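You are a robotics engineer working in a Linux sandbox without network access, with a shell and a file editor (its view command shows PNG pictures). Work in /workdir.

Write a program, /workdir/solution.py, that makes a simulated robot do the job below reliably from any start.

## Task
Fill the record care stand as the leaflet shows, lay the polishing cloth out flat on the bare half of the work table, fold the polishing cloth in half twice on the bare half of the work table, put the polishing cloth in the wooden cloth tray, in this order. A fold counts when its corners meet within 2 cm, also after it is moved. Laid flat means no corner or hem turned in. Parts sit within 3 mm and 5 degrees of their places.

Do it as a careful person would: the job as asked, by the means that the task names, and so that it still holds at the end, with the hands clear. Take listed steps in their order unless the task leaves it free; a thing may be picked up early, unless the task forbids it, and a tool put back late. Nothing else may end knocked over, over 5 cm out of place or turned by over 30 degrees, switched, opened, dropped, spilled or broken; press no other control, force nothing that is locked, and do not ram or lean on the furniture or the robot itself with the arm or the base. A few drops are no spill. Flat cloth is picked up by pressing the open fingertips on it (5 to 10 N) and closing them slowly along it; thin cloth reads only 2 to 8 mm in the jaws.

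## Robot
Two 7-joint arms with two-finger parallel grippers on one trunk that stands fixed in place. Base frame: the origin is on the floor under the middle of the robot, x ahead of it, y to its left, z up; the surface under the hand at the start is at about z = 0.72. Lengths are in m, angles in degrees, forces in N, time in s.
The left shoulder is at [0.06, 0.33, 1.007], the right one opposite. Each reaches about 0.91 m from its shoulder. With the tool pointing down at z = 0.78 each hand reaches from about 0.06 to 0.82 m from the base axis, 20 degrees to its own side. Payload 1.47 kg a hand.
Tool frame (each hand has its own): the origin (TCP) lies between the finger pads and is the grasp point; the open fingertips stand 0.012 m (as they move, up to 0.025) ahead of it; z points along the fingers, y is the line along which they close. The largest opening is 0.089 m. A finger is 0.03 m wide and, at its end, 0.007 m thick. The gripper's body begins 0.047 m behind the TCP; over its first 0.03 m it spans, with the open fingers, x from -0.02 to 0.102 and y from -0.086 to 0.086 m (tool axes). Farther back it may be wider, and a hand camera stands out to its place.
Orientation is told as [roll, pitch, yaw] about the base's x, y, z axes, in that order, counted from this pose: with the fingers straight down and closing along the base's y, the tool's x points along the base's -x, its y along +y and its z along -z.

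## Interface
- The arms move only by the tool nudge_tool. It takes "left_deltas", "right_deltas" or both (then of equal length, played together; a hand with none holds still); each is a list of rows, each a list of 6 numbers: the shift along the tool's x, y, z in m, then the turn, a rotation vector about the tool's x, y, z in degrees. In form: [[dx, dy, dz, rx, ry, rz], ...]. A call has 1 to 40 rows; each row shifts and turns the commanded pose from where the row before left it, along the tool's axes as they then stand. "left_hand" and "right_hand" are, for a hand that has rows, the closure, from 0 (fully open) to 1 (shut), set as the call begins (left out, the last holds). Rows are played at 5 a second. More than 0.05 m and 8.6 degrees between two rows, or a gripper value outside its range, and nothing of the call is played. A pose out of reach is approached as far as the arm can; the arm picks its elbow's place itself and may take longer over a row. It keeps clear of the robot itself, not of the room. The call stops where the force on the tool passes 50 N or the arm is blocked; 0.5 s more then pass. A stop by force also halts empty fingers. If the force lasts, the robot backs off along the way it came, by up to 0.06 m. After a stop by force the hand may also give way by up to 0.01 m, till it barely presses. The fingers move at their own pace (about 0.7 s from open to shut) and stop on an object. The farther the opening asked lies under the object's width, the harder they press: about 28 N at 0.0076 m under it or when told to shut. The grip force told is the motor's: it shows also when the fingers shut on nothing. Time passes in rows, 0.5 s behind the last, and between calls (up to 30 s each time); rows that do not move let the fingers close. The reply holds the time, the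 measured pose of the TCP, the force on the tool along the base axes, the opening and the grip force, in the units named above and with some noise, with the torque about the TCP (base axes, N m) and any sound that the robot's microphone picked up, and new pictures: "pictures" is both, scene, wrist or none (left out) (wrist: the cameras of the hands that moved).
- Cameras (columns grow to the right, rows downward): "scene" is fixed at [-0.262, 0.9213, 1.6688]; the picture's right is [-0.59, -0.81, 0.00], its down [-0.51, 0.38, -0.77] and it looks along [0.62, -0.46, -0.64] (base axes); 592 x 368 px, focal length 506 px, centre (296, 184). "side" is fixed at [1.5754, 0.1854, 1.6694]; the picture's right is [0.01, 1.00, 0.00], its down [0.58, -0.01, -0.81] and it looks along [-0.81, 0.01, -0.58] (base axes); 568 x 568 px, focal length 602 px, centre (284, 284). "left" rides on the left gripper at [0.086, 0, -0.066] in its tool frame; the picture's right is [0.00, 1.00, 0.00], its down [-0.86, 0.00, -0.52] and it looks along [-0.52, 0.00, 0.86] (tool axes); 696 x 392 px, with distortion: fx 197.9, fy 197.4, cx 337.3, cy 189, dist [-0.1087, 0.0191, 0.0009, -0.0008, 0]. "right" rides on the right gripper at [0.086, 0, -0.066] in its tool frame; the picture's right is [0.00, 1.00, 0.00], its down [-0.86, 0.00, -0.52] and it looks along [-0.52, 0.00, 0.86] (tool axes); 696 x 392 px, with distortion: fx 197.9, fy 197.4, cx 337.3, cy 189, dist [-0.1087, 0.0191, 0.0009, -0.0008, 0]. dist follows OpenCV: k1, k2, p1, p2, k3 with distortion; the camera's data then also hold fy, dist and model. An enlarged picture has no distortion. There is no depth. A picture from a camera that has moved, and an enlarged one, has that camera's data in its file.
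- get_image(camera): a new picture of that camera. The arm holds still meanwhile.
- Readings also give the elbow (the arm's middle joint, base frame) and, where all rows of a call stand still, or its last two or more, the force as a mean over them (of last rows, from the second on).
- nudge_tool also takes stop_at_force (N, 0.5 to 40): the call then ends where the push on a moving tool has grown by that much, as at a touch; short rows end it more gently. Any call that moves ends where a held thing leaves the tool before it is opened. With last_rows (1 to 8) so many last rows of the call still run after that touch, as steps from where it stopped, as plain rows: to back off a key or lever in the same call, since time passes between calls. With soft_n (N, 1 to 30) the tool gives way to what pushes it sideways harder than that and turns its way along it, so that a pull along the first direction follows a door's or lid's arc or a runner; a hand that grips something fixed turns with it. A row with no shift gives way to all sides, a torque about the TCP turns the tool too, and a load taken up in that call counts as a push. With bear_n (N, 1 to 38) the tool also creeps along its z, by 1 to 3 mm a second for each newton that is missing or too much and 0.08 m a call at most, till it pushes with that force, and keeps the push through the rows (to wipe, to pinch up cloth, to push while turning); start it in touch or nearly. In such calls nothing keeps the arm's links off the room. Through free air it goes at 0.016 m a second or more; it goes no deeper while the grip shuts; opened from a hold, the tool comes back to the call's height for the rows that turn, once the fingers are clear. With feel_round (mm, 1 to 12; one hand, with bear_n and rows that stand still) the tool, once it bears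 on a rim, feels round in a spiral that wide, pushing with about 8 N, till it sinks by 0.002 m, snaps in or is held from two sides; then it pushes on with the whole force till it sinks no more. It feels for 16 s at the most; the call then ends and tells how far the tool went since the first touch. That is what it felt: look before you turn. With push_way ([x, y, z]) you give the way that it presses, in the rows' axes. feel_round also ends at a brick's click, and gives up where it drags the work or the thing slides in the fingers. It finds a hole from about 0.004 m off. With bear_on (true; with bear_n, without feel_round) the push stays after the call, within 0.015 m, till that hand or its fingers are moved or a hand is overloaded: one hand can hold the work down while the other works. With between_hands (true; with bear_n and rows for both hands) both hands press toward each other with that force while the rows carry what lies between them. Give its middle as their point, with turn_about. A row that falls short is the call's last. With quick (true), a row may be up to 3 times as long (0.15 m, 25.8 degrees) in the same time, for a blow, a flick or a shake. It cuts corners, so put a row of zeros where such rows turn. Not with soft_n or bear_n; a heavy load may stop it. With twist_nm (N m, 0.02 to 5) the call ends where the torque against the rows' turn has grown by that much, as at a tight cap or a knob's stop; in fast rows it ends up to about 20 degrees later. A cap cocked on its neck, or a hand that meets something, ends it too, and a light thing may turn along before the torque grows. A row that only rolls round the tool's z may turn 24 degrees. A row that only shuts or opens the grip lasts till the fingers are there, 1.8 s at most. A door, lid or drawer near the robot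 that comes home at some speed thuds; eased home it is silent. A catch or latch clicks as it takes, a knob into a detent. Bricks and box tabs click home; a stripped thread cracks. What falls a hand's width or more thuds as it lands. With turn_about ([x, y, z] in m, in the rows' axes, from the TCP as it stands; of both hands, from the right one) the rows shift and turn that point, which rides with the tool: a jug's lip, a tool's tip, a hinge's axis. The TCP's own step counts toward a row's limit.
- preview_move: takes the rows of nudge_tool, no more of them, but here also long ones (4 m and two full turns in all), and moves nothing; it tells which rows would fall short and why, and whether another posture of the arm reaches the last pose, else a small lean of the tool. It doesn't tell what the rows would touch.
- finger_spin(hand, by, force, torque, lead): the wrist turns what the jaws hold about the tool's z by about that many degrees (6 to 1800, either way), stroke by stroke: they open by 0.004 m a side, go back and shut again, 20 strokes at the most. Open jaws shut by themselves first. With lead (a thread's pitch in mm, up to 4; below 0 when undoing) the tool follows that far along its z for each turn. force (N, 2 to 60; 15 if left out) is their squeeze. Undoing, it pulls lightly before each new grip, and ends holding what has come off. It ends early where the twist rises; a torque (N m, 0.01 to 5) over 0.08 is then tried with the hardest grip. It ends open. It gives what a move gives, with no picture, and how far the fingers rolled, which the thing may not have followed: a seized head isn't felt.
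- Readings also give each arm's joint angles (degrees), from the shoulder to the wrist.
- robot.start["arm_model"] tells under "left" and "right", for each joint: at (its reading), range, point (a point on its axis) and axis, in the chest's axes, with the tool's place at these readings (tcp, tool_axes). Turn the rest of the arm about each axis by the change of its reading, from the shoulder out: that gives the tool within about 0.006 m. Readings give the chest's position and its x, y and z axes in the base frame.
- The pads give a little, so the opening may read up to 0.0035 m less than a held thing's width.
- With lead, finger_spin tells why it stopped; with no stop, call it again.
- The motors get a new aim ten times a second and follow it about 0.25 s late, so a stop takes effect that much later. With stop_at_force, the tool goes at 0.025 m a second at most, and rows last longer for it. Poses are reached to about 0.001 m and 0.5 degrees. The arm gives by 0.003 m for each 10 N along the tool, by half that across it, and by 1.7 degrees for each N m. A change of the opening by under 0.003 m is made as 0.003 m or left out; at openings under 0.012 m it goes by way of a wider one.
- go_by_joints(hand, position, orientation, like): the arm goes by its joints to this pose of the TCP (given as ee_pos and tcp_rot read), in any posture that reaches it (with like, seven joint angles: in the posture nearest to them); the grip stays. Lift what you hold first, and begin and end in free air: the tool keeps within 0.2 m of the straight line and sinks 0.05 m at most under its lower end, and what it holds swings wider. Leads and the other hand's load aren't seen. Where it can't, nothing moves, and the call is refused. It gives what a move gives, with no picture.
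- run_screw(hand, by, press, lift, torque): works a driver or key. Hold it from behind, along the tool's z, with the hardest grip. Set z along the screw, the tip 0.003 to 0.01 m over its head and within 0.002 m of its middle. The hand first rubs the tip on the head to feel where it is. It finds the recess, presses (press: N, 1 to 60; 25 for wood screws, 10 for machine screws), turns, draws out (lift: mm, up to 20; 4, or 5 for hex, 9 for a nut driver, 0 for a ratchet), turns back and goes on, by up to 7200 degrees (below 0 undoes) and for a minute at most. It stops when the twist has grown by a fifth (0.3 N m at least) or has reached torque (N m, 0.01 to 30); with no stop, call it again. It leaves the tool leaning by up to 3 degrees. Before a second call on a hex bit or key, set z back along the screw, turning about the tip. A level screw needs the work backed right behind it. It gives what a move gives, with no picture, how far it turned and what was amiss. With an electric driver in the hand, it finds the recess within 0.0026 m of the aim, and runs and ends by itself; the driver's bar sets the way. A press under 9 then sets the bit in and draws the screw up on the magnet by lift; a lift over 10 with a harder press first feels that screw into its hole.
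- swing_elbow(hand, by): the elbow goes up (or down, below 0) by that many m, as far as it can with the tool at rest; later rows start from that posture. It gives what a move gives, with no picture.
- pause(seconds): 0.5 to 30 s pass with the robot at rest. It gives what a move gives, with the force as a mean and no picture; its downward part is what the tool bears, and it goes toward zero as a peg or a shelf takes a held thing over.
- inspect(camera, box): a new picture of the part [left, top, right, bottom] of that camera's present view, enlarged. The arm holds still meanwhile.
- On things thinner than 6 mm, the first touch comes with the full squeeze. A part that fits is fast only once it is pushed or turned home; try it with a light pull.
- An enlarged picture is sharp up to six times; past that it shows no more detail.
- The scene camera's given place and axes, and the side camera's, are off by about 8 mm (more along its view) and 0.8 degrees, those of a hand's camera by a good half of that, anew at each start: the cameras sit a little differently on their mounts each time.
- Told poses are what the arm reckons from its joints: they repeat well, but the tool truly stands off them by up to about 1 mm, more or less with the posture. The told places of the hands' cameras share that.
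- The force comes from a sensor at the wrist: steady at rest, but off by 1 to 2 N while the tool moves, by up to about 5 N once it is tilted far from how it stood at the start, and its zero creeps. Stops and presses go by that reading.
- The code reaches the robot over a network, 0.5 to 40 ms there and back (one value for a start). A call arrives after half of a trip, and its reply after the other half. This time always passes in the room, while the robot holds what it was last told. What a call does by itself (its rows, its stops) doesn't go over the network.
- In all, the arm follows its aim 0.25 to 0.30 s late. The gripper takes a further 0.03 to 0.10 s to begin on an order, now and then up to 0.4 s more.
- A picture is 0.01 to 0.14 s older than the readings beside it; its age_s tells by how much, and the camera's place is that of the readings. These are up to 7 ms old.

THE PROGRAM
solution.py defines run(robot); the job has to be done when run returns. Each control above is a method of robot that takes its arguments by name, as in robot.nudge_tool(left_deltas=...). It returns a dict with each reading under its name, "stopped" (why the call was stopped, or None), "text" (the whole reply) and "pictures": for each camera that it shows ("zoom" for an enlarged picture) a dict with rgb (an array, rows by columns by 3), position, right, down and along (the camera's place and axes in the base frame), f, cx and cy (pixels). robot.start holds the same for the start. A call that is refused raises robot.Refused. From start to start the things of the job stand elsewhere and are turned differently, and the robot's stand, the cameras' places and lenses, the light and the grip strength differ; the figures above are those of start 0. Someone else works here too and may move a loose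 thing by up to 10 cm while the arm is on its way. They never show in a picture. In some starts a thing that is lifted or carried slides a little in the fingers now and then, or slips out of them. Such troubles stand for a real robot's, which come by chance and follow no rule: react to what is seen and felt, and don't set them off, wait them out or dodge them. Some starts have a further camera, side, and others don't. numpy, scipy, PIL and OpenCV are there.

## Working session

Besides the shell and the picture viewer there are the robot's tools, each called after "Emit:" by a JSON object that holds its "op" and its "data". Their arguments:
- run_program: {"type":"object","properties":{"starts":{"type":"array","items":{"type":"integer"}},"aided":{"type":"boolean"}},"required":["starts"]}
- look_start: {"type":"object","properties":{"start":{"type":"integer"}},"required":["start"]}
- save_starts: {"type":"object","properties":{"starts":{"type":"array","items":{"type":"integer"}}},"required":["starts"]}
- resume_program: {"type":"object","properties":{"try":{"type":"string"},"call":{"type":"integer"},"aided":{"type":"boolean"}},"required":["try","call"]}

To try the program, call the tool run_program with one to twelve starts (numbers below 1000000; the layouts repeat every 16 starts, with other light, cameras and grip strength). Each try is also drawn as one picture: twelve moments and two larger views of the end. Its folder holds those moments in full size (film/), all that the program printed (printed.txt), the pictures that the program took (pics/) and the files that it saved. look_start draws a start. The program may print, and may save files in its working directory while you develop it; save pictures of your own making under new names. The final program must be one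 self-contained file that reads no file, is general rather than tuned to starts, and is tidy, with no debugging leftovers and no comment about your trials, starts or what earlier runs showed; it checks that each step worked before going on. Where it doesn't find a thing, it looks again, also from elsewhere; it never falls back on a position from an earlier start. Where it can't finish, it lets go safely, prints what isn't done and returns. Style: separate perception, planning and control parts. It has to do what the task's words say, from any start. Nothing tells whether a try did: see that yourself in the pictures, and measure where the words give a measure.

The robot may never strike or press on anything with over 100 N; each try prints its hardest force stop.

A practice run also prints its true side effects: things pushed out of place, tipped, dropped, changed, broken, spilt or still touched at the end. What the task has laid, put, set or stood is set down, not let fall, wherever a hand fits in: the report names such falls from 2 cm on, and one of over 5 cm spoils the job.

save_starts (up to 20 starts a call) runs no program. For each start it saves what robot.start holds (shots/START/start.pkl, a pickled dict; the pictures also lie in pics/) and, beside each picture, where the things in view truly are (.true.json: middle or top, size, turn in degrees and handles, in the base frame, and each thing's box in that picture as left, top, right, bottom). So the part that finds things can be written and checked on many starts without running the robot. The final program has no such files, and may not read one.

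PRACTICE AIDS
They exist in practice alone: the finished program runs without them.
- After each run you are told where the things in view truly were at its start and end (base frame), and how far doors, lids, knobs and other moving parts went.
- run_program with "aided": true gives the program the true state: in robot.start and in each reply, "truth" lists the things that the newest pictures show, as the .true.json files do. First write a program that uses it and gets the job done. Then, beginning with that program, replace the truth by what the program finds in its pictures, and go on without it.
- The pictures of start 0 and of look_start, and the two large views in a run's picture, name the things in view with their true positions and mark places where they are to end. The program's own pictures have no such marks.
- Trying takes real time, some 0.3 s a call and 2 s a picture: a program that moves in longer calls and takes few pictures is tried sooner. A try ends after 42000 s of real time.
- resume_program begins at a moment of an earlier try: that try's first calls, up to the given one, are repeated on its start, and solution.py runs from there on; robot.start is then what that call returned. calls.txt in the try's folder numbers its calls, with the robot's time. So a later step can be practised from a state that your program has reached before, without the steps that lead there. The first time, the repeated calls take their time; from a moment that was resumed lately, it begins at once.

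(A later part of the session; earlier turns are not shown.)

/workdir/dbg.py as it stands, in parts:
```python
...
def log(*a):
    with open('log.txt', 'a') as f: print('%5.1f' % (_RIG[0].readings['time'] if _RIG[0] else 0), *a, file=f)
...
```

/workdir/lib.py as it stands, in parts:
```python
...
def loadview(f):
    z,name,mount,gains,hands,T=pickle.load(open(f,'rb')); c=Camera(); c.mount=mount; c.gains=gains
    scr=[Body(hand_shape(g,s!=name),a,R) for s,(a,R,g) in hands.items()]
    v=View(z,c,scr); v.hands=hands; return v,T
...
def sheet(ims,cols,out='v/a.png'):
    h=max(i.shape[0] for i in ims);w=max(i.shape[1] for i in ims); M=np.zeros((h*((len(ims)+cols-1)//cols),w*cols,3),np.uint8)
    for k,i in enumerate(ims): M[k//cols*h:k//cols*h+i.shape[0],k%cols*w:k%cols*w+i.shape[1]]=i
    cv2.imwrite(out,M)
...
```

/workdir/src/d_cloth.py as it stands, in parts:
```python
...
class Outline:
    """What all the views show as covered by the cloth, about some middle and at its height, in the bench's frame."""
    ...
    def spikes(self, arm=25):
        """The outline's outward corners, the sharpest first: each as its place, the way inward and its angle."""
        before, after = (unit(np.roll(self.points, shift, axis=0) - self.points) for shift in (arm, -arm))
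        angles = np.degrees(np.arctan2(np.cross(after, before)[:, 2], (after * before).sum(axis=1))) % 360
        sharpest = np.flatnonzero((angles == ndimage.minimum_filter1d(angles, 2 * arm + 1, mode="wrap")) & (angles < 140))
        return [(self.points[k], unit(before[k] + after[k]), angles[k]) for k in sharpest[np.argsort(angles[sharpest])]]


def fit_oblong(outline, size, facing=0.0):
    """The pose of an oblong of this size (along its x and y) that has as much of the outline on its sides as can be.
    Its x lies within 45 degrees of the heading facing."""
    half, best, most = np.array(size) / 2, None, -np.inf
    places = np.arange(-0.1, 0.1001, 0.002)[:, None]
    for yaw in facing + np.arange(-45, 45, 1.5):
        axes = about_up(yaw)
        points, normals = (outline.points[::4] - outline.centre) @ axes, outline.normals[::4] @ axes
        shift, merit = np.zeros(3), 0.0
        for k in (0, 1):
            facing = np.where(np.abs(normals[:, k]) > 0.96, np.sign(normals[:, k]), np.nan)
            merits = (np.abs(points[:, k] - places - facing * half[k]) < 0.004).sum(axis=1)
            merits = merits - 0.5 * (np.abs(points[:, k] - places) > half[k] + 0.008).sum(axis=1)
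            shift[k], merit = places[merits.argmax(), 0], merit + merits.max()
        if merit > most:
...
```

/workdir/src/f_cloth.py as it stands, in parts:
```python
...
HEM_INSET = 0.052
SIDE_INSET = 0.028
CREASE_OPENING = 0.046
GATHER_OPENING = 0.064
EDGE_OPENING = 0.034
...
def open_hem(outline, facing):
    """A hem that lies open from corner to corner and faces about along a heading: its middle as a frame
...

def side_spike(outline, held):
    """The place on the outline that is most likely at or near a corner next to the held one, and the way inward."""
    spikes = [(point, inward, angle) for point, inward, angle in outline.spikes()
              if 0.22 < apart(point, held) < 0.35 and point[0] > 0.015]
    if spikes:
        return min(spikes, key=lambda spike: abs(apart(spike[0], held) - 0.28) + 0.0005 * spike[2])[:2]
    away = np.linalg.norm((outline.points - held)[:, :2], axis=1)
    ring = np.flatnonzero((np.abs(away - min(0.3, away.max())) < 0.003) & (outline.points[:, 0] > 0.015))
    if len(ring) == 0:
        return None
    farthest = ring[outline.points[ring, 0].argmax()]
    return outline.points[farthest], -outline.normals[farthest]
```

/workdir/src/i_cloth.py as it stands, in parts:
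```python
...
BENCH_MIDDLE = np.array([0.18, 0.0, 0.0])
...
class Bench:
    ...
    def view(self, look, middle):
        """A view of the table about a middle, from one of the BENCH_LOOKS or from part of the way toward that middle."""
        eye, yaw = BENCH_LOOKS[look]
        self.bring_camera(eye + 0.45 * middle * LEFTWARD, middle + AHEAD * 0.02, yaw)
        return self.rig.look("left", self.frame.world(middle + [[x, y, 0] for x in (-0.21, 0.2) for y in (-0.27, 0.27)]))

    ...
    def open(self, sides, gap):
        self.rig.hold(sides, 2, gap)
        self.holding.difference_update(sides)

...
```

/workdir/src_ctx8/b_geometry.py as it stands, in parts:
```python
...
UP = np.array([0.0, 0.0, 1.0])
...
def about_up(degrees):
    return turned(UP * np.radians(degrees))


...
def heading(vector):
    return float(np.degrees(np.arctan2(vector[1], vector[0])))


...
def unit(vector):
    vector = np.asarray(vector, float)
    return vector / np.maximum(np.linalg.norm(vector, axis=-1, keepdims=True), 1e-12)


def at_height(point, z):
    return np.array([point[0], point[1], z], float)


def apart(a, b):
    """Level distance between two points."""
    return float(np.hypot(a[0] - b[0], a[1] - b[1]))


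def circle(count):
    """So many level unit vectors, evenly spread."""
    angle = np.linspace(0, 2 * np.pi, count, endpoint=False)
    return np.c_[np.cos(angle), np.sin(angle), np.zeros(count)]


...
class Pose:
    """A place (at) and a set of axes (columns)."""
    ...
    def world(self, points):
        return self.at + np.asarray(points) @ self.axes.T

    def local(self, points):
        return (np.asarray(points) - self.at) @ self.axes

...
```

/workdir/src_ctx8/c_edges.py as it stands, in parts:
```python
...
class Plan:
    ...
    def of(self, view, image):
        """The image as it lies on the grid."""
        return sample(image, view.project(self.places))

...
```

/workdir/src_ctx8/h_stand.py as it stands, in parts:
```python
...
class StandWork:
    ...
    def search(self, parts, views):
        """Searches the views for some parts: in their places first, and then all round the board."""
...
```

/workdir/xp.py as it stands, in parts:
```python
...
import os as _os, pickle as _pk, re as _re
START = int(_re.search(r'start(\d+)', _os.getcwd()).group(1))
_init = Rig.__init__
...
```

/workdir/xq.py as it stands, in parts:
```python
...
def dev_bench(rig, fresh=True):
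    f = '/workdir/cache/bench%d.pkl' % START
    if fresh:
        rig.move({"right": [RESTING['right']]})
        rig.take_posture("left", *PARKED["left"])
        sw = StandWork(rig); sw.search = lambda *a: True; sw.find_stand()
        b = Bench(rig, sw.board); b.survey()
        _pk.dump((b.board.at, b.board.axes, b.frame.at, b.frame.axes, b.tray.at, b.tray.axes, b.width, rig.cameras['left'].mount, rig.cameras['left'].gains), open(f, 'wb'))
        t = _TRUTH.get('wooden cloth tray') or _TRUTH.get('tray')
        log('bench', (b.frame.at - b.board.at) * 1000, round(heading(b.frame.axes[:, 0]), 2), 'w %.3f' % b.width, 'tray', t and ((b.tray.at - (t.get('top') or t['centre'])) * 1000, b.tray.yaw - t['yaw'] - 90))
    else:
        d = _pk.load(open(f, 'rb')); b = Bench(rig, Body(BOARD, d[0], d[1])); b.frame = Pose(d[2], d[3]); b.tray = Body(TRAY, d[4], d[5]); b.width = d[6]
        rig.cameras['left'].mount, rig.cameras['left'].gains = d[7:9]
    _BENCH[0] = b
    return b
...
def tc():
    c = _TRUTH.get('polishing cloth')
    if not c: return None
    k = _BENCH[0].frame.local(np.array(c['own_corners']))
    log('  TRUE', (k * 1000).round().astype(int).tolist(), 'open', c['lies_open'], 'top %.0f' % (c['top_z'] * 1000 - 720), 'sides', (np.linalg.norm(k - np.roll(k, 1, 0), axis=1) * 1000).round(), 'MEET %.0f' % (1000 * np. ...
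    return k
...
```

```bash
cd /workdir; cat sq.py pick.py ll.sh lq.sh st.sh; ls runs | tail -12
```

```text
import sys,glob,re
# sq.py RUN -> one line per run: sequence of steps with true open fraction
for d in sorted(glob.glob('runs/'+sys.argv[1]+'*')):
    L=open(d+'/log.txt').read().split('\n'); out=[]; on=False; n=0; seen=False
    for l in L:
        m=re.search(r' #(\d+)',l)
        if m: n=int(m.group(1))
        if 'SEEN' in l: on=True; seen=True; f=re.search(r'SEEN (f\d)',l).group(1)
        if not on: continue
        if 'TRUE' in l and seen:
            seen=False; o=float(re.search(r'open ([\d.]+)',l).group(1)); out.append('[%d:%d%s]'%(n,round(o*100),'' if f=='f0' else ' '+f+' m'+re.search(r'MEET (\d+)',l).group(1)))
        m=re.search(r' > (\w+)',l)
        if m: out.append({'draw_out':'out','spread_from_held':'spr','lay_by_near_hem':'NEAR','lay_by_far_hem':'FAR','comb_near_hem':'comb','press_corner':'prs','pull_in':'pull','fold_first':'F1','fold_second':'F2'}.get(m.group(1),m.group(1)))
        if 'SETBACK' in l: out.append('!'+('nothing' if 'nothing' in l else 'slip' if 'left the tool' in l else 'short' if 'short' in l else l.split(None,4)[-1][:28]))
        if 'done real' in l: out.append(l.split('done')[1])
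    print(d[5:],' '.join(out))
import glob,cv2,numpy as np,sys
# pick.py RUN scale cols start:call ... -> v/a.png
run,k,cols=sys.argv[1],float(sys.argv[2]),int(sys.argv[3]); ims=[]
for a in sys.argv[4:]:
    s,cs=a.split(':')
    for c in cs.split(','):
        for f in sorted(glob.glob(f'runs/{run}_start{s}/s{c}_*.png')):
            i=cv2.imread(f); i=cv2.resize(i,(int(461*k),int(351*k)),interpolation=cv2.INTER_AREA); cv2.putText(i,s+f.split('/')[-1][:-4],(3,12),0,.4,(255,255,255),1); ims.append(i)
ims+=[0*ims[0]]*(-len(ims)%cols)
cv2.imwrite('v/a.png',np.vstack([np.hstack(ims[i:i+cols]) for i in range(0,len(ims),cols)]))
#!/bin/bash
date; grep -hv " look \|File\|\^\^" runs/$1*/log.txt | sed -e "s/ F\[[^]]*\]//g" -e "s/'[a-z]*_hand': [0-9.]*,\? \?//g" -e 's/  */ /g; s/\. / /g; s/nudge //; s/{} //' | cut -c1-${2:-200}
#!/bin/bash
# lq.sh run [filter-regex] -> cloth log without plain moves
for d in runs/$1*; do echo "== $d"; sed -n '/ bench \|TRUE\|> /,$p' $d/log.txt | grep -v " look \|File\|\^\^\|^    " | grep "${2:-STOP\|SHORT\|SETBACK\|TRUE\|SEEN\|spikes\| > \|done\|Error\|bench\|hand': 1.0, 'bear}" | sed -e "s/array(//g; s/'[a-z]*_hand': [0-9.]*,\? \?//g; s/ F\[[^]]*\]//g" -e 's/  */ /g; s/\. / /g; s/\.\]/]/g' | cut -c1-${3:-210}; done
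#!/bin/bash
# st.sh RUN [regex] -> short status of whole runs
for d in runs/$1*; do echo "== $d"; grep "${2:-STOP\|SHORT\|SETBACK\|SEEN\|TRUE\| > [cdflps][oraphu][malreilt][^_]\|done\|Error\|Unfin\|GAPS\|bench}" $d/log.txt | grep -v "> put_in\|> pick\|stop_at_force" | sed -e "s/array(//g; s/'[a-z]*_hand': [0-9.]*,\? \?//g; s/ F\[[^]]*\]//g" -e 's/  */ /g; s/\. / /g; s/\.\]/]/g; s/\[ /[/g; s/, /,/g' | cut -c1-${3:-170}; done
078_start8
079_start8
080_start8
081_start8
082_start18
082_start19
082_start25
082_start27
082_start29
082_start30
082_start32
082_start33
```

```bash
cd /workdir && python sq.py 082 && ls runs/082_start18/s*.png | head -40
```

```text
082_start18 [115:21] out spr [147:74] NEAR [178:100] prs [187:100] NEAR [216:98] NEAR [247:98] comb [264:100] prs [274:100] NEAR [304:98] NEAR [334:90] NEAR [364:88] NEAR [395:88] NEAR [424:89] NEAR [455:85] NEAR [487:89] NEAR [518:90] NEAR  real 8515
082_start19 [98:21] out !nothing [120:23] out spr [155:57] out spr [193:66] out spr [226:40] out spr [259:28] out spr !nothing [292:36] out !nothing [313:35] out !nothing [335:32] out spr [370:43] out !slip [390:44] out spr [427:49] out spr [463:36] out spr [498:55] out spr [535:53] out spr [570:52] out spr  real 9665
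082_start25 [95:21] out spr [131:46] out spr [163:39] out spr [198:26] out spr [235:26] out spr [271:57] out !nothing [292:57] out !nothing [312:57] out spr [348:50] out spr [384:58] out spr [419:26] out spr [455:44] out spr [490:59] out spr [525:59] out spr [559:59] out spr [593:71] out spr  real 10807
082_start27 [111:21] out spr [147:47] out spr [180:71] out spr [211:59] out spr [245:61] out spr [280:59] out spr [316:49] out spr [351:49] out spr [388:48] out spr [425:54] out spr [458:47] out spr [491:49] out spr !nothing [523:31] out spr !nothing [555:31] out spr [588:43] out spr [625:81] NEAR  real 11351
082_start29 [109:21] out spr [140:48] out spr [175:37] pull [184:41] out spr [219:42] out spr [255:42] out spr [292:62] NEAR [323:95] NEAR [351:90] NEAR [383:91] NEAR [413:85] NEAR [444:74] NEAR [473:75] pull [482:93] FAR [498:80] NEAR [528:98] comb  real 8371
082_start30 [100:21] out spr [136:39] out spr [172:35] pull [181:38] out spr [215:73] NEAR [244:87] NEAR [274:78] NEAR [304:82] pull [313:87] NEAR [344:80] NEAR [375:81] NEAR [406:78] NEAR [435:79] NEAR [465:74] NEAR [495:54] pull [505:68] NEAR  real 8224
082_start32 [97:21] out !slip [117:22] out spr [153:47] out spr [190:52] out spr [224:63] out spr [256:47] out spr [293:71] FAR [308:86] pull [317:91] out spr !nothing [349:39] out spr [383:38] out !nothing [403:38] pull [412:42] out spr [449:24] out spr [485:44] out spr [520:63] out spr  real 8940
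082_start33 [104:21] out spr [139:54] out spr [178:68] NEAR [207:82] NEAR [239:73] NEAR [271:52] pull [281:66] NEAR [313:49] out spr [348:95] comb [364:96] prs prs prs [387:97] NEAR [417:89] NEAR [448:88] NEAR [480:89] NEAR [512:86] NEAR [544:74] NEAR  real 8832
runs/082_start18/s115_state.png
runs/082_start18/s131_kite.png
runs/082_start18/s147_state.png
runs/082_start18/s178_state.png
runs/082_start18/s187_state.png
runs/082_start18/s216_state.png
runs/082_start18/s247_state.png
runs/082_start18/s264_state.png
runs/082_start18/s274_state.png
runs/082_start18/s304_state.png
runs/082_start18/s334_state.png
runs/082_start18/s364_state.png
runs/082_start18/s395_state.png
runs/082_start18/s424_state.png
runs/082_start18/s455_state.png
runs/082_start18/s487_state.png
runs/082_start18/s518_state.png
```

```bash
cd /workdir && python pick.py 082 0.7 5 18:115,131,147,178,216 33:104,123,139,161,178 32:117,136,153,276,293 29:109,124,140,275,292 2>&1 | tail -2; ls runs/082_start33/s*kite* runs/082_start32/s*kite* runs/082_start29/s*kite*
```

```text
runs/082_start29/s124_kite.png
runs/082_start29/s158_kite.png
runs/082_start29/s203_kite.png
runs/082_start29/s238_kite.png
runs/082_start29/s273_kite.png
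runs/082_start32/s135_kite.png
runs/082_start32/s171_kite.png
runs/082_start32/s208_kite.png
runs/082_start32/s240_kite.png
runs/082_start32/s275_kite.png
runs/082_start32/s333_kite.png
runs/082_start32/s365_kite.png
runs/082_start32/s430_kite.png
runs/082_start32/s468_kite.png
runs/082_start32/s504_kite.png
runs/082_start32/s539_kite.png
runs/082_start33/s122_kite.png
runs/082_start33/s158_kite.png
runs/082_start33/s331_kite.png
```

View /workdir/v/a.png

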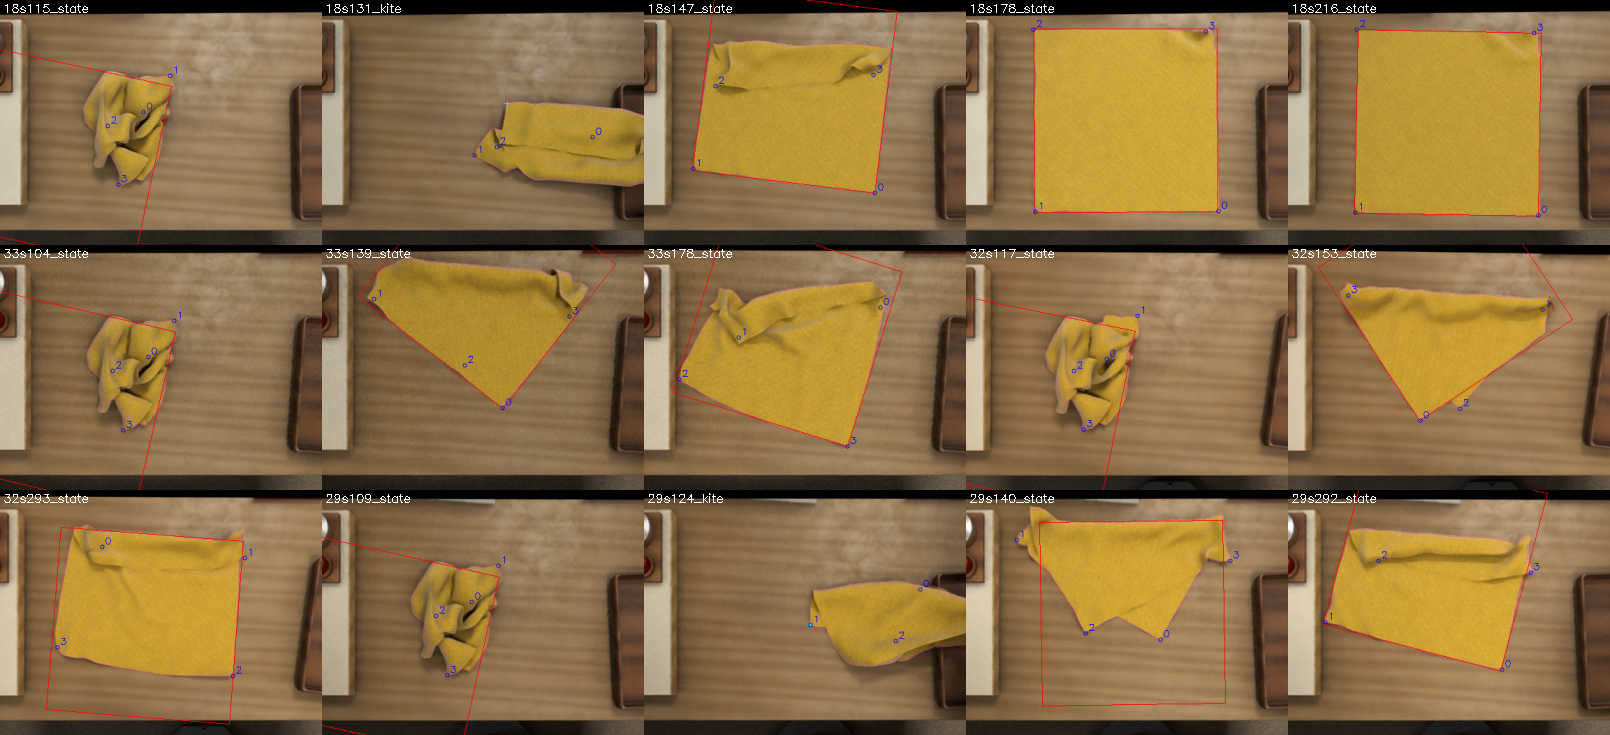

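```bash
cd /workdir && cat lib.py; python - <<'E'
import re,glob,collections
H=collections.Counter()
for f in glob.glob('runs/082*/log.txt'):
    t=open(f).read(); t=t[t.index(' bench '):]
    for l in t.split('\n'):
        if 'bear_n' in l or '_hand' in l: continue
        for m in re.finditer(r' gap ([\d.]+) g(\d+)',l):
            g=float(m.group(1))
            if g<9: H[(round(g*4)/4, int(m.group(2))>12)]+=1
print(sorted(H.items()))
E
sed -n '/> lay_by_near_hem/,/SEEN/p' runs/082_start18/log.txt | head -36 | sed -e "s/'[a-z]*_hand': //g" -e 's/  */ /g; s/\. / /g; s/nudge //' | cut -c1-200
```

```text
import glob,pickle,json,time,sys,os
for _f in sorted(glob.glob('/workdir/src/*.py')): exec(compile(open(_f).read(),_f,'exec'))
np.set_printoptions(precision=2,suppress=True,linewidth=170)
def draw(view,bs,k=1.0):
    im=cv2.resize(view.rgb[...,::-1].astype(np.uint8),None,fx=k,fy=k,interpolation=cv2.INTER_CUBIC)
    for b in bs:
        m=EdgeMatches(view,b,[o for o in bs if o is not b],0.001)
        for u,w in zip(view.project(b.world(m.points)),m.weights): cv2.circle(im,tuple(int(x) for x in np.round((u+.5)*k-.5)),1 if k>1 else 0,(0,255,0) if w>.3 else (255,0,255),-1)
    return im
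def undist(p):
    if 'dist' not in p: return p
    K=np.array([[p['f'],0,p['cx']-.5],[0,p['fy'],p['cy']-.5],[0,0,1]]); K2=K.copy(); K2[0,0]=K2[1,1]=p['f']*.88
    q=dict(p); q['rgb']=cv2.undistort(p['rgb'],K,np.array(p['dist']),None,K2); q['f']=K2[0,0]; return q
def loadview(f):
    z,name,mount,gains,hands,T=pickle.load(open(f,'rb')); c=Camera(); c.mount=mount; c.gains=gains
    scr=[Body(hand_shape(g,s!=name),a,R) for s,(a,R,g) in hands.items()]
    v=View(z,c,scr); v.hands=hands; return v,T
def truebody(shape,t): return Body(shape,[*t['centre'][:2],t['foot_top_z'][0]],about_up(t['yaw']+90))
def sheet(ims,cols,out='v/a.png'):
    h=max(i.shape[0] for i in ims);w=max(i.shape[1] for i in ims); M=np.zeros((h*((len(ims)+cols-1)//cols),w*cols,3),np.uint8)
    for k,i in enumerate(ims): M[k//cols*h:k//cols*h+i.shape[0],k%cols*w:k%cols*w+i.shape[1]]=i
    cv2.imwrite(out,M)
def planview(f,c,half=0.19,step=0.0006,z=0.722,k=1.0,mount=None,corners=True):
    v,T=loadview(f)
    if mount is not None: v.camera.mount=np.array(mount)
    im,pl=plan_image(v,v.rgb,c,half,step,z); im=im[::-1,::-1,::-1].copy()
    if k!=1: m=cv2.GaussianBlur(im,(0,0),40); im=m+(cv2.GaussianBlur(im,(0,0),1.5)-m)*k
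    im=np.clip(im,0,255).astype(np.uint8)
    if corners and 'polishing cloth' in T:
        for i,p in enumerate(T['polishing cloth']['own_corners']):
            u=(int((c[1]+half-p[1])/step),int((c[0]+half-p[0])/step)); cv2.circle(im,u,3,(0,0,255),1); cv2.putText(im,str(i),(u[0]+4,u[1]-4),0,.4,(255,0,0),1)
    return im
def drawplan(view,o,extra=(),k=1.0):
    im=o.plan.of(view,view.rgb)[...,::-1].astype(np.uint8).copy()
    U=lambda p:tuple(int(round(x)) for x in ((np.asarray(p)-o.middle-o.plan.cells[0,0])/o.plan.step)[1::-1])
    for p in o.points[::3]: cv2.circle(im,U(p),0,(255,0,255),-1)
    for p,d,a in o.spikes(): cv2.line(im,U(p),U(p+.02*d),(255,0,0),1)
    for poly in extra: cv2.polylines(im,[np.array([U(p) for p in poly])],True,(0,0,255),1)
    im=im[::-1,::-1]; return im[120:-130,110:-110].copy()
[((0.0, False), 2), ((0.0, True), 448), ((0.5, False), 3), ((0.75, False), 5), ((1.0, False), 3), ((1.0, True), 1), ((1.25, True), 1), ((1.5, False), 8), ((1.5, True), 47), ((1.75, True), 12), ((2.0, False), 60), ((2.0, True), 139), ((2.5, False), 144), ((2.5, True), 67), ((2.75, False), 32), ((2.75, True), 8), ((3.0, False), 51), ((3.0, True), 14), ((3.25, False), 15), ((3.25, True), 4), ((3.5, False), 14), ((3.5, True), 25), ((4.0, False), 5), ((4.0, True), 3), ((4.25, False), 1), ((4.5, False), 4), ((4.75, False), 5), ((5.25, False), 3), ((5.5, False), 1), ((7.0, True), 4), ((7.75, True), 3), ((8.0, True), 7), ((8.75, True), 4)]
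268.7 > lay_by_near_hem
273.1 #148 18 {0.48, 0.48} l [575.2 239.4 777.5] [ 0.2 0 82.6] gap 45.6 g0 F[ 0.3 -0.3 -0.2] r [540.3 -18.4 776 ] [ -0.1 -0.1 -97.4] gap 45.6 g0 F[-0.1 0.1 0.1] 
273.8 #149 1 l [575.7 238.2 773.6] [ 0.2 0 82.5] gap 45.6 g0 F[ 0.1 -0.3 -0.2] r [542 -16.8 774 ] [ -0.1 -0.1 -98 ] gap 45.6 g0 F[ 0 0 -0.2] 
275.6 #150 6 l [575.5 238.4 747.1] [-0.4 0.2 82 ] gap 45.6 g0 F[ 0.1 -0.1 -0.2] r [541.1 -16.5 746.9] [ 0.2 0 -97.4] gap 45.6 g0 F[0.1 0.1 0.1] 
276.6 #151 2 {'bear_n': 10} l [577.4 237.8 745.1] [-0.3 0 82.1] gap 46.8 g3 F[-2.4 0.9 11.6] r [542.3 -16.2 744.5] [ 0.2 0.1 -97.4] gap 46.4 g1 F[-1.4 -1.6 9.6] 
277.8 #152 3 {'bear_n': 10} l [577.7 237.8 745.1] [-0.1 0 82.2] gap 46.0 g1 F[-1.1 0.4 9.5] r [542.9 -15.7 744.4] [ -0.1 -0.1 -97.4] gap 46.4 g2 F[-1.3 -1.7 11 ] 
279.0 #153 3 {'bear_n': 10} l [578.6 237.6 744.7] [ 0.2 -0.3 82.3] gap 46.4 g2 F[-1.4 0.6 11 ] r [543.3 -15.8 744.4] [ -0.3 0.1 -97.4] gap 46.4 g2 F[ 0 -1.7 10 ] 
280.2 #154 3 {'bear_n': 10} l [578.9 237.6 744.7] [ 0.3 0 82.4] gap 46.4 g3 F[-0.1 0.7 10.3] r [543.3 -15.8 744.4] [ -0.3 0.1 -97.4] gap 46.4 g2 F[ 0 -2 10.1] 
281.9 #155 3 {0.57, 0.57, 'bear_n': 10} l [579.4 237.4 746.1] [ 0 0.1 82.5] gap 37.2 g2 F[ 1.1 -0.5 9.9] r [543.1 -14.6 745.1] [ -0.1 0.1 -97.3] gap 38.4 g1 F[0.2 0.3 9.6] 
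283.1 #156 3 {0.66, 0.66, 'bear_n': 10} l [580.4 237.6 746.4] [ 0.1 0 82 ] gap 30.0 g2 F[ 1.8 -0.2 9.9] r [543.5 -14.5 745.9] [ -0.1 0 -97.3] gap 29.2 g1 F[-0.8 -0.2 11.9] 
284.2 #157 3 {0.75, 0.75, 'bear_n': 10} l [579.5 237.4 747 ] [-0.1 0 82 ] gap 22.0 g1 F[1.1 0.4 9.7] r [544.4 -14.6 746.3] [ -0.1 0.4 -97.2] gap 22.4 g1 F[ 1.1 -0.3 10.6] 
285.4 #158 3 {1.0, 1.0, 'bear_n': 10} l [577.8 237.6 746.3] [ 0 0 82.2] gap 2.4 g5 F[-1.8 0.5 9.9] r [542.6 -14.1 746.1] [ -0.2 0 -97.1] gap 3.6 g7 F[-1.3 -0.1 10.8] 
289.2 #159 16 l [733 209.8 987.4] [-4.4 0.8 89.9] gap 2.4 g4 F[-0.1 -0.2 -0.2] r [729.5 -48.8 984.5] [ 13.3 6 -89.7] gap 2.4 g3 F[ 0.1 -0.1 -0.1] 
294.2 #160 22 l [406.6 209.4 751.2] [-0.1 0.3 89.9] gap 2.4 g4 F[ 0.2 -0.2 -0.2] r [405.9 -43.1 752.3] [ -0.1 -0.2 -90.1] gap 2.4 g4 F[ 0.3 -0.2 0 ] 
295.6 #161 2 {0.66} l [406.5 209.4 751.2] [-0.1 0.3 89.9] gap 30.4 g0 F[ 0.3 -0.2 -0.2] 
297.4 #162 6 l [394.8 209.7 812.1] [ 0 -0.2 89.9] gap 30.4 g0 F[ 0.1 -0.1 -0.2] 
299.6 #163 8 {1.0} l [570.2 213.2 778.9] [ 0 -0.2 89.9] gap 0.0 g21 F[ 0.4 -0.1 -0.1] 
300.3 #164 1 l [570.1 212.8 774.3] [-0.1 0.1 89.9] gap 0.0 g21 F[ 0.2 -0.8 0 ] 
302.1 #165 6 l [570.2 213.6 748 ] [-0.1 0.3 89.9] gap 0.0 g20 F[ 0.2 -0.2 -0.2] 
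303.1 #166 2 {'bear_n': 4} l [570.6 213.5 746.3] [-0.2 0.3 89.9] gap 0.0 g20 F[ 0 -0.2 2.6] 
304.5 #167 2 {0.66} r [405.9 -43.2 752.5] [ -0.1 -0.1 -90.1] gap 30.4 g0 F[ 0.2 -0.3 0 ] 
306.2 #168 6 r [394.6 -42.8 812.5] [ 0.1 0 -90.1] gap 30.4 g0 F[ 0.2 0 -0.1] 
308.4 #169 8 {1.0} r [569.3 -46.7 778.9] [ 0.1 -0.1 -90.1] gap 0.0 g20 F[0.2 0 0.1] 
309.2 #170 1 r [570.2 -46.3 774.4] [ 0.1 0 -90.1] gap 0.0 g20 F[ 0 0.3 -0.1] 
311.0 #171 6 r [569.9 -46.7 748.2] [ 0.1 0 -90.1] gap 0.0 g21 F[0.1 0 0 ] 
312.0 #172 2 {'bear_n': 4} r [569.8 -46.8 745.4] [ 0.1 0 -90.1] gap 0.0 g20 F[0.2 0.3 1.3] 
312.9 #173 2 {'bear_n': 4} r [570 -46.7 745.3] [ 0.1 -0.1 -90.1] gap 0.0 g21 F[-0.6 -0.3 3.7] 
315.7 #174 11 {'bear_n': 4} l [680 213.6 746.2] [-0.1 0.3 90 ] gap 0.0 g21 F[-1.1 -0.3 4.7] r [679.9 -46.4 745.5] [ 0.2 -0.1 -90.1] gap 0.0 g20 F[-1 -0.3 4.6] 
317.1 #175 4 l [680 213.9 794.3] [-0.1 0.3 90 ] gap 0.0 g21 F[ 0.3 -0.1 -0.2] r [680.4 -47.1 793.2] [ -0.2 0.3 -90.1] gap 0.0 g21 F[0.1 0.1 0 ] 
321.1 #176 17 r [ 360 -359.9 1050.5] [ -0.3 -0.3 -49.8] gap 0.0 g20 F[ 0.2 0.1 -0.2] 
325.1 #177 17 {1.0} l [ 580.4 83.1 1079.3] [ 0.1 -3 0 ] gap 0.0 g20 F[ 0.3 -0.2 -0.1] 
325.1 #178 look left
325.1 SEEN f0 area 1.00 [189.4 1.8] 0.2 sides [-2 -4 -2 -3.] [2 5 5 2.] corners [ 1 11 2 4.] faults [ 3.4 10.8 4.3 4.1] hems [1, 1]
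340.3 > lay_by_near_hem
344.9 #188 19 {0.48, 0.48} l [508.7 211.8 776.9] [-0.3 0.1 89.7] gap 46.0 g0 F[ 0.4 -0.1 0.1] r [505.4 -46.7 778.7] [ -0.1 0.1 -89.9] gap 45.6 g0 F[ 0 -0.2 0.2] 
345.6 #189 1 l [506.3 210.9 773.4] [-0.3 0.1 89.7] gap 46.0 g0 F[ 0.5 0.1 -0.4] r [506.1 -46.6 774.1] [ 0 0.2 -89.9] gap 45.6 g0 F[ 0.1 0.1 -0.2] 
```

```bash
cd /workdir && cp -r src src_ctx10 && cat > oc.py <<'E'
# offline outlines: states(run) -> list of (start, call, kind, Outline, true corners, open)
from lib import *
def bench_of(s):
    d=pickle.load(open('cache/bench%d.pkl'%s,'rb')); return Pose(d[2],d[3])
def load(run,s,n):
    v,T=loadview(f'runs/{run}_start{s}/v{n:03d}.pkl'); fr=bench_of(s); o=Outline([v],fr,BENCH_MIDDLE+UP*0.0015); o.view=v
    c=T['polishing cloth']; o.true=fr.local(np.array(c['own_corners'])); o.open=c['lies_open']; o.frame=fr; o.name=f'{s}:{n}'; return o
def listing(run,kind):
    import re
    return [(int(re.search(r'start(\d+)',f).group(1)),int(re.search(r'/s(\d+)_',f).group(1))) for f in sorted(glob.glob(f'runs/{run}_start*/s*_{kind}.png'))]
def pic(o,dots=(),lines=(),k=0.55,text=''):
    im=o.plan.of(o.view,o.view.rgb)[...,::-1].astype(np.uint8)[::-1,::-1].copy(); n=len(im)-1
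    U=lambda p:tuple(n-int(round(x)) for x in ((np.asarray(p)-o.middle-o.plan.cells[0,0])/o.plan.step)[1::-1])
    for p in dots: cv2.drawMarker(im,U(p),(255,255,0),cv2.MARKER_CROSS,11,2)
    for a,b in lines: cv2.line(im,U(a),U(b),(0,0,255),3)
    for i,p in enumerate(o.true): cv2.circle(im,U(p),4,(255,0,0),2)
    im=cv2.resize(im[170:-180,120:-120],None,fx=k,fy=k,interpolation=cv2.INTER_AREA); cv2.putText(im,o.name+' '+text,(3,11),0,.4,(255,255,255),1); return im
E
python - <<'E'
import re
p='/workdir/src/d_cloth.py'; t=open(p).read()
t=t.replace('''        return [(self.points[k], unit(before[k] + after[k]), angles[k]) for k in sharpest[np.argsort(angles[sharpest])]]
''','''        return [(self.points[k], unit(before[k] + after[k]), angles[k]) for k in sharpest[np.argsort(angles[sharpest])]]

    def corners(self, arm=70, tip=20):
        """The outline's square corners that have straight sides, each as a frame with x and y along those sides."""
        found = []
        for point, _, _ in self.spikes():
            run = np.roll(self.points, -np.linalg.norm(self.points - point, axis=1).argmin(), axis=0)
            after, before = run[tip:arm], run[-arm:-tip]
            if len(run) < 4 * arm:
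                break
            axes = about_up(heading(unit(after[-1] - after[0]) + np.cross(unit(before[0] - before[-1]), UP)))
            across = [(before @ axes)[:, 0], (after @ axes)[:, 1]]
            corner = Pose(axes @ [across[0].mean(), across[1].mean(), 0], axes)
            if max(map(np.ptp, across)) < 0.008 and apart(corner.at, point) < 0.02:
                found.append(corner)
        return found
''')
open(p,'w').write(t)
E
cat > t1.py <<'E'
from oc import *
import re
ims=[]
for s,n in listing('082','state'):
    log=open(f'runs/082_start{s}/log.txt').read(); pre=log[:log.index(f'#{n} look')]; last=re.findall(r' > (\w+)',pre)[-1]
    if last!='spread_from_held': continue
    o=load('082',s,n)
    if o.open<0.44: continue
    cs=o.corners(); h=open_hem(o,180)
    ims.append(pic(o,[c.at for c in cs],[(c.at,c.world([.04,0,0])) for c in cs],0.44,'%.0f %s'%(o.open*100,'HEM' if h else '')))
print(len(ims)); sheet(ims,8)
E
time python t1.py
```

```text
41
real	0m6.365s
user	0m6.193s
sys	0m0.374s
```

View /workdir/v/a.png

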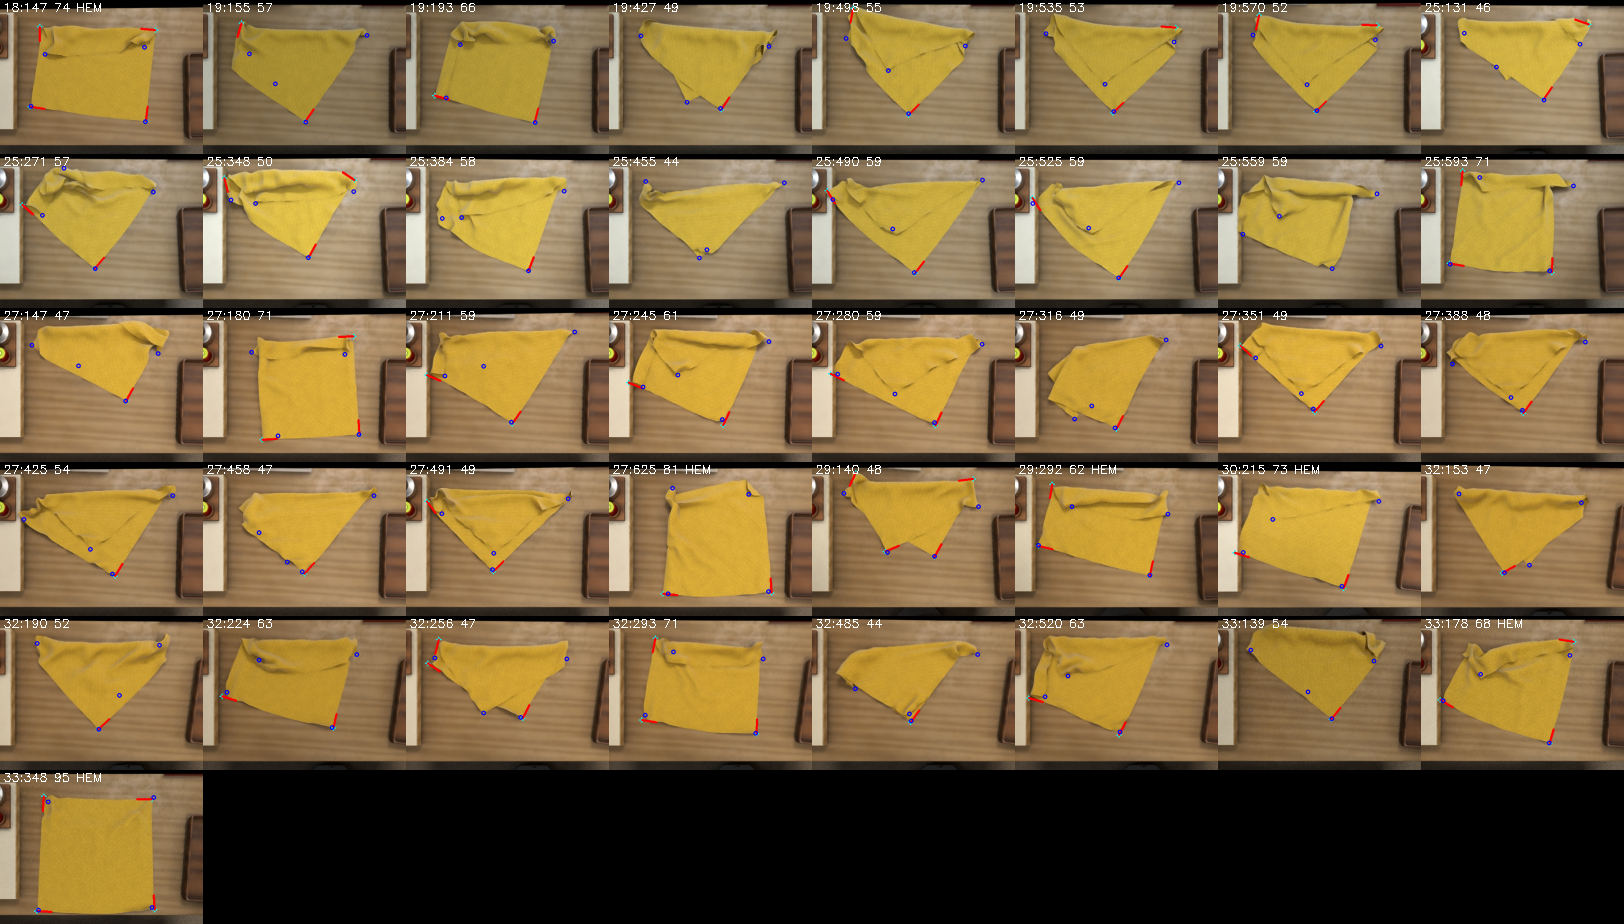

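```bash
cd /workdir && python - <<'E'
p='/workdir/src/f_cloth.py'; t=open(p).read()
i=t.index('def side_spike')
t=t[:i]+'''def side_grip(outline, held):
    """Where to take the drawn-out cloth with the second hand: at its fuller side, nearly a hem's length from the held point."""
    offsets = at_height(outline.points - held, 0)
    away = np.linalg.norm(offsets, axis=1)
    ring = np.flatnonzero((np.abs(away - min(0.275, away.max() - 0.03)) < 0.003) & (outline.points[:, 0] > 0.015))
    if len(ring) == 0:
        return None
    aside = np.cross(unit(offsets[away.argmax()]), offsets[ring])[:, 2]
    fuller = np.abs(aside).argmax()
    inward = np.sign(aside[fuller]) * np.cross(unit(offsets[ring[fuller]]), UP)
    return Pose(outline.points[ring[fuller]] + CORNER_INSETS[0] * inward, about_up(heading(offsets[ring[fuller]]) - 90))
'''
t=t.replace("SIDE_INSET = 0.028\n","SIDE_INSET = 0.028\nCORNER_INSETS = (0.035, 0.022)\n")
open(p,'w').write(t)
E
cat > t2.py <<'E'
from oc import *
import re
ims=[]; seen=set()
for s,n in listing('082','state'):
    if s in seen: continue
    seen.add(s); o=load('082',s,n); cs=o.corners(); sp=o.spikes()
    print(s,[((p[:2]*1000).round(),round(a)) for p,d,a in sp], (o.true[:,:2]*1000).round().tolist())
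    im=pic(o,[sp[0][0]],[(c.at,c.world([.04,0,0])) for c in cs],1.0); ims.append(im[70:260,130:332])
for s,n in listing('082','kite')[::2][:32]:
    o=load('082',s,n); g=side_grip(o,np.array([.15,-.31,.05]))
    ims.append(pic(o,[g.at],[(g.world([-.023,0,0]),g.world([.023,0,0]))],0.75)[40:230,130:332])
print(len(ims)); sheet(ims,8)
E
time python t2.py
```

```text
18 [(array([116., 106.]), 51), (array([79., 69.]), 74), (array([265., -17.]), 87), (array([270.,  91.]), 125), (array([89., 29.]), 137), (array([186., 128.]), 140)] [[204.0, 30.0], [266.0, -15.0], [180.0, 91.0], [79.0, 73.0]]
19 [(array([111., 115.]), 38), (array([80., 78.]), 75), (array([266.,  -8.]), 85), (array([270.,  99.]), 124), (array([87., 39.]), 139)] [[204.0, 36.0], [266.0, -9.0], [180.0, 97.0], [79.0, 79.0]]
25 [(array([111.,  93.]), 33), (array([80., 53.]), 74), (array([266., -33.]), 91), (array([270.,  71.]), 123), (array([185., 111.]), 131), (array([88., 13.]), 137)] [[203.0, 12.0], [265.0, -33.0], [179.0, 73.0], [77.0, 54.0]]
27 [(array([111.,  91.]), 33), (array([79., 51.]), 72), (array([266., -36.]), 92), (array([270.,  72.]), 122), (array([183., 109.]), 129), (array([88., 12.]), 138)] [[204.0, 11.0], [266.0, -34.0], [180.0, 72.0], [79.0, 54.0]]
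29 [(array([115.,  97.]), 53), (array([79., 60.]), 75), (array([266., -25.]), 91), (array([270.,  83.]), 120), (array([185., 119.]), 136), (array([88., 21.]), 139)] [[205.0, 19.0], [267.0, -26.0], [180.0, 80.0], [78.0, 62.0]]
30 [(array([111.,  93.]), 32), (array([80., 53.]), 76), (array([265., -33.]), 92), (array([270.,  73.]), 122), (array([183., 111.]), 136), (array([89., 12.]), 139)] [[204.0, 12.0], [266.0, -33.0], [179.0, 73.0], [77.0, 55.0]]
32 [(array([119., 111.]), 69), (array([80., 74.]), 77), (array([265., -12.]), 87), (array([270.,  95.]), 125), (array([87., 35.]), 137)] [[204.0, 32.0], [266.0, -13.0], [180.0, 93.0], [79.0, 75.0]]
33 [(array([111., 104.]), 34), (array([80., 64.]), 75), (array([266., -23.]), 93), (array([271.,  84.]), 121), (array([185., 122.]), 136), (array([88., 25.]), 139)] [[204.0, 22.0], [266.0, -23.0], [180.0, 83.0], [78.0, 65.0]]Traceback (most recent call last):
  File "/workdir/t2.py", line 10, in <module>
    o=load('082',s,n); g=side_grip(o,np.array([.15,-.31,.05]))
                         ~~~~~~~~~^^^^^^^^^^^^^^^^^^^^^^^^^^^^
  File "/workdir/src/f_cloth.py", line 156, in side_grip
    offsets = at_height(outline.points - held, 0)
  File "/workdir/src/b_geometry.py", line 37, in at_height
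    return np.array([point[0], point[1], z], float)
           ~~~~~~~~^^^^^^^^^^^^^^^^^^^^^^^^^^^^^^^^
ValueError: setting an array element with a sequence. The requested array has an inhomogeneous shape after 1 dimensions. The detected shape was (3,) + inhomogeneous part.

real	0m1.354s
user	0m1.410s
sys	0m0.159s
```

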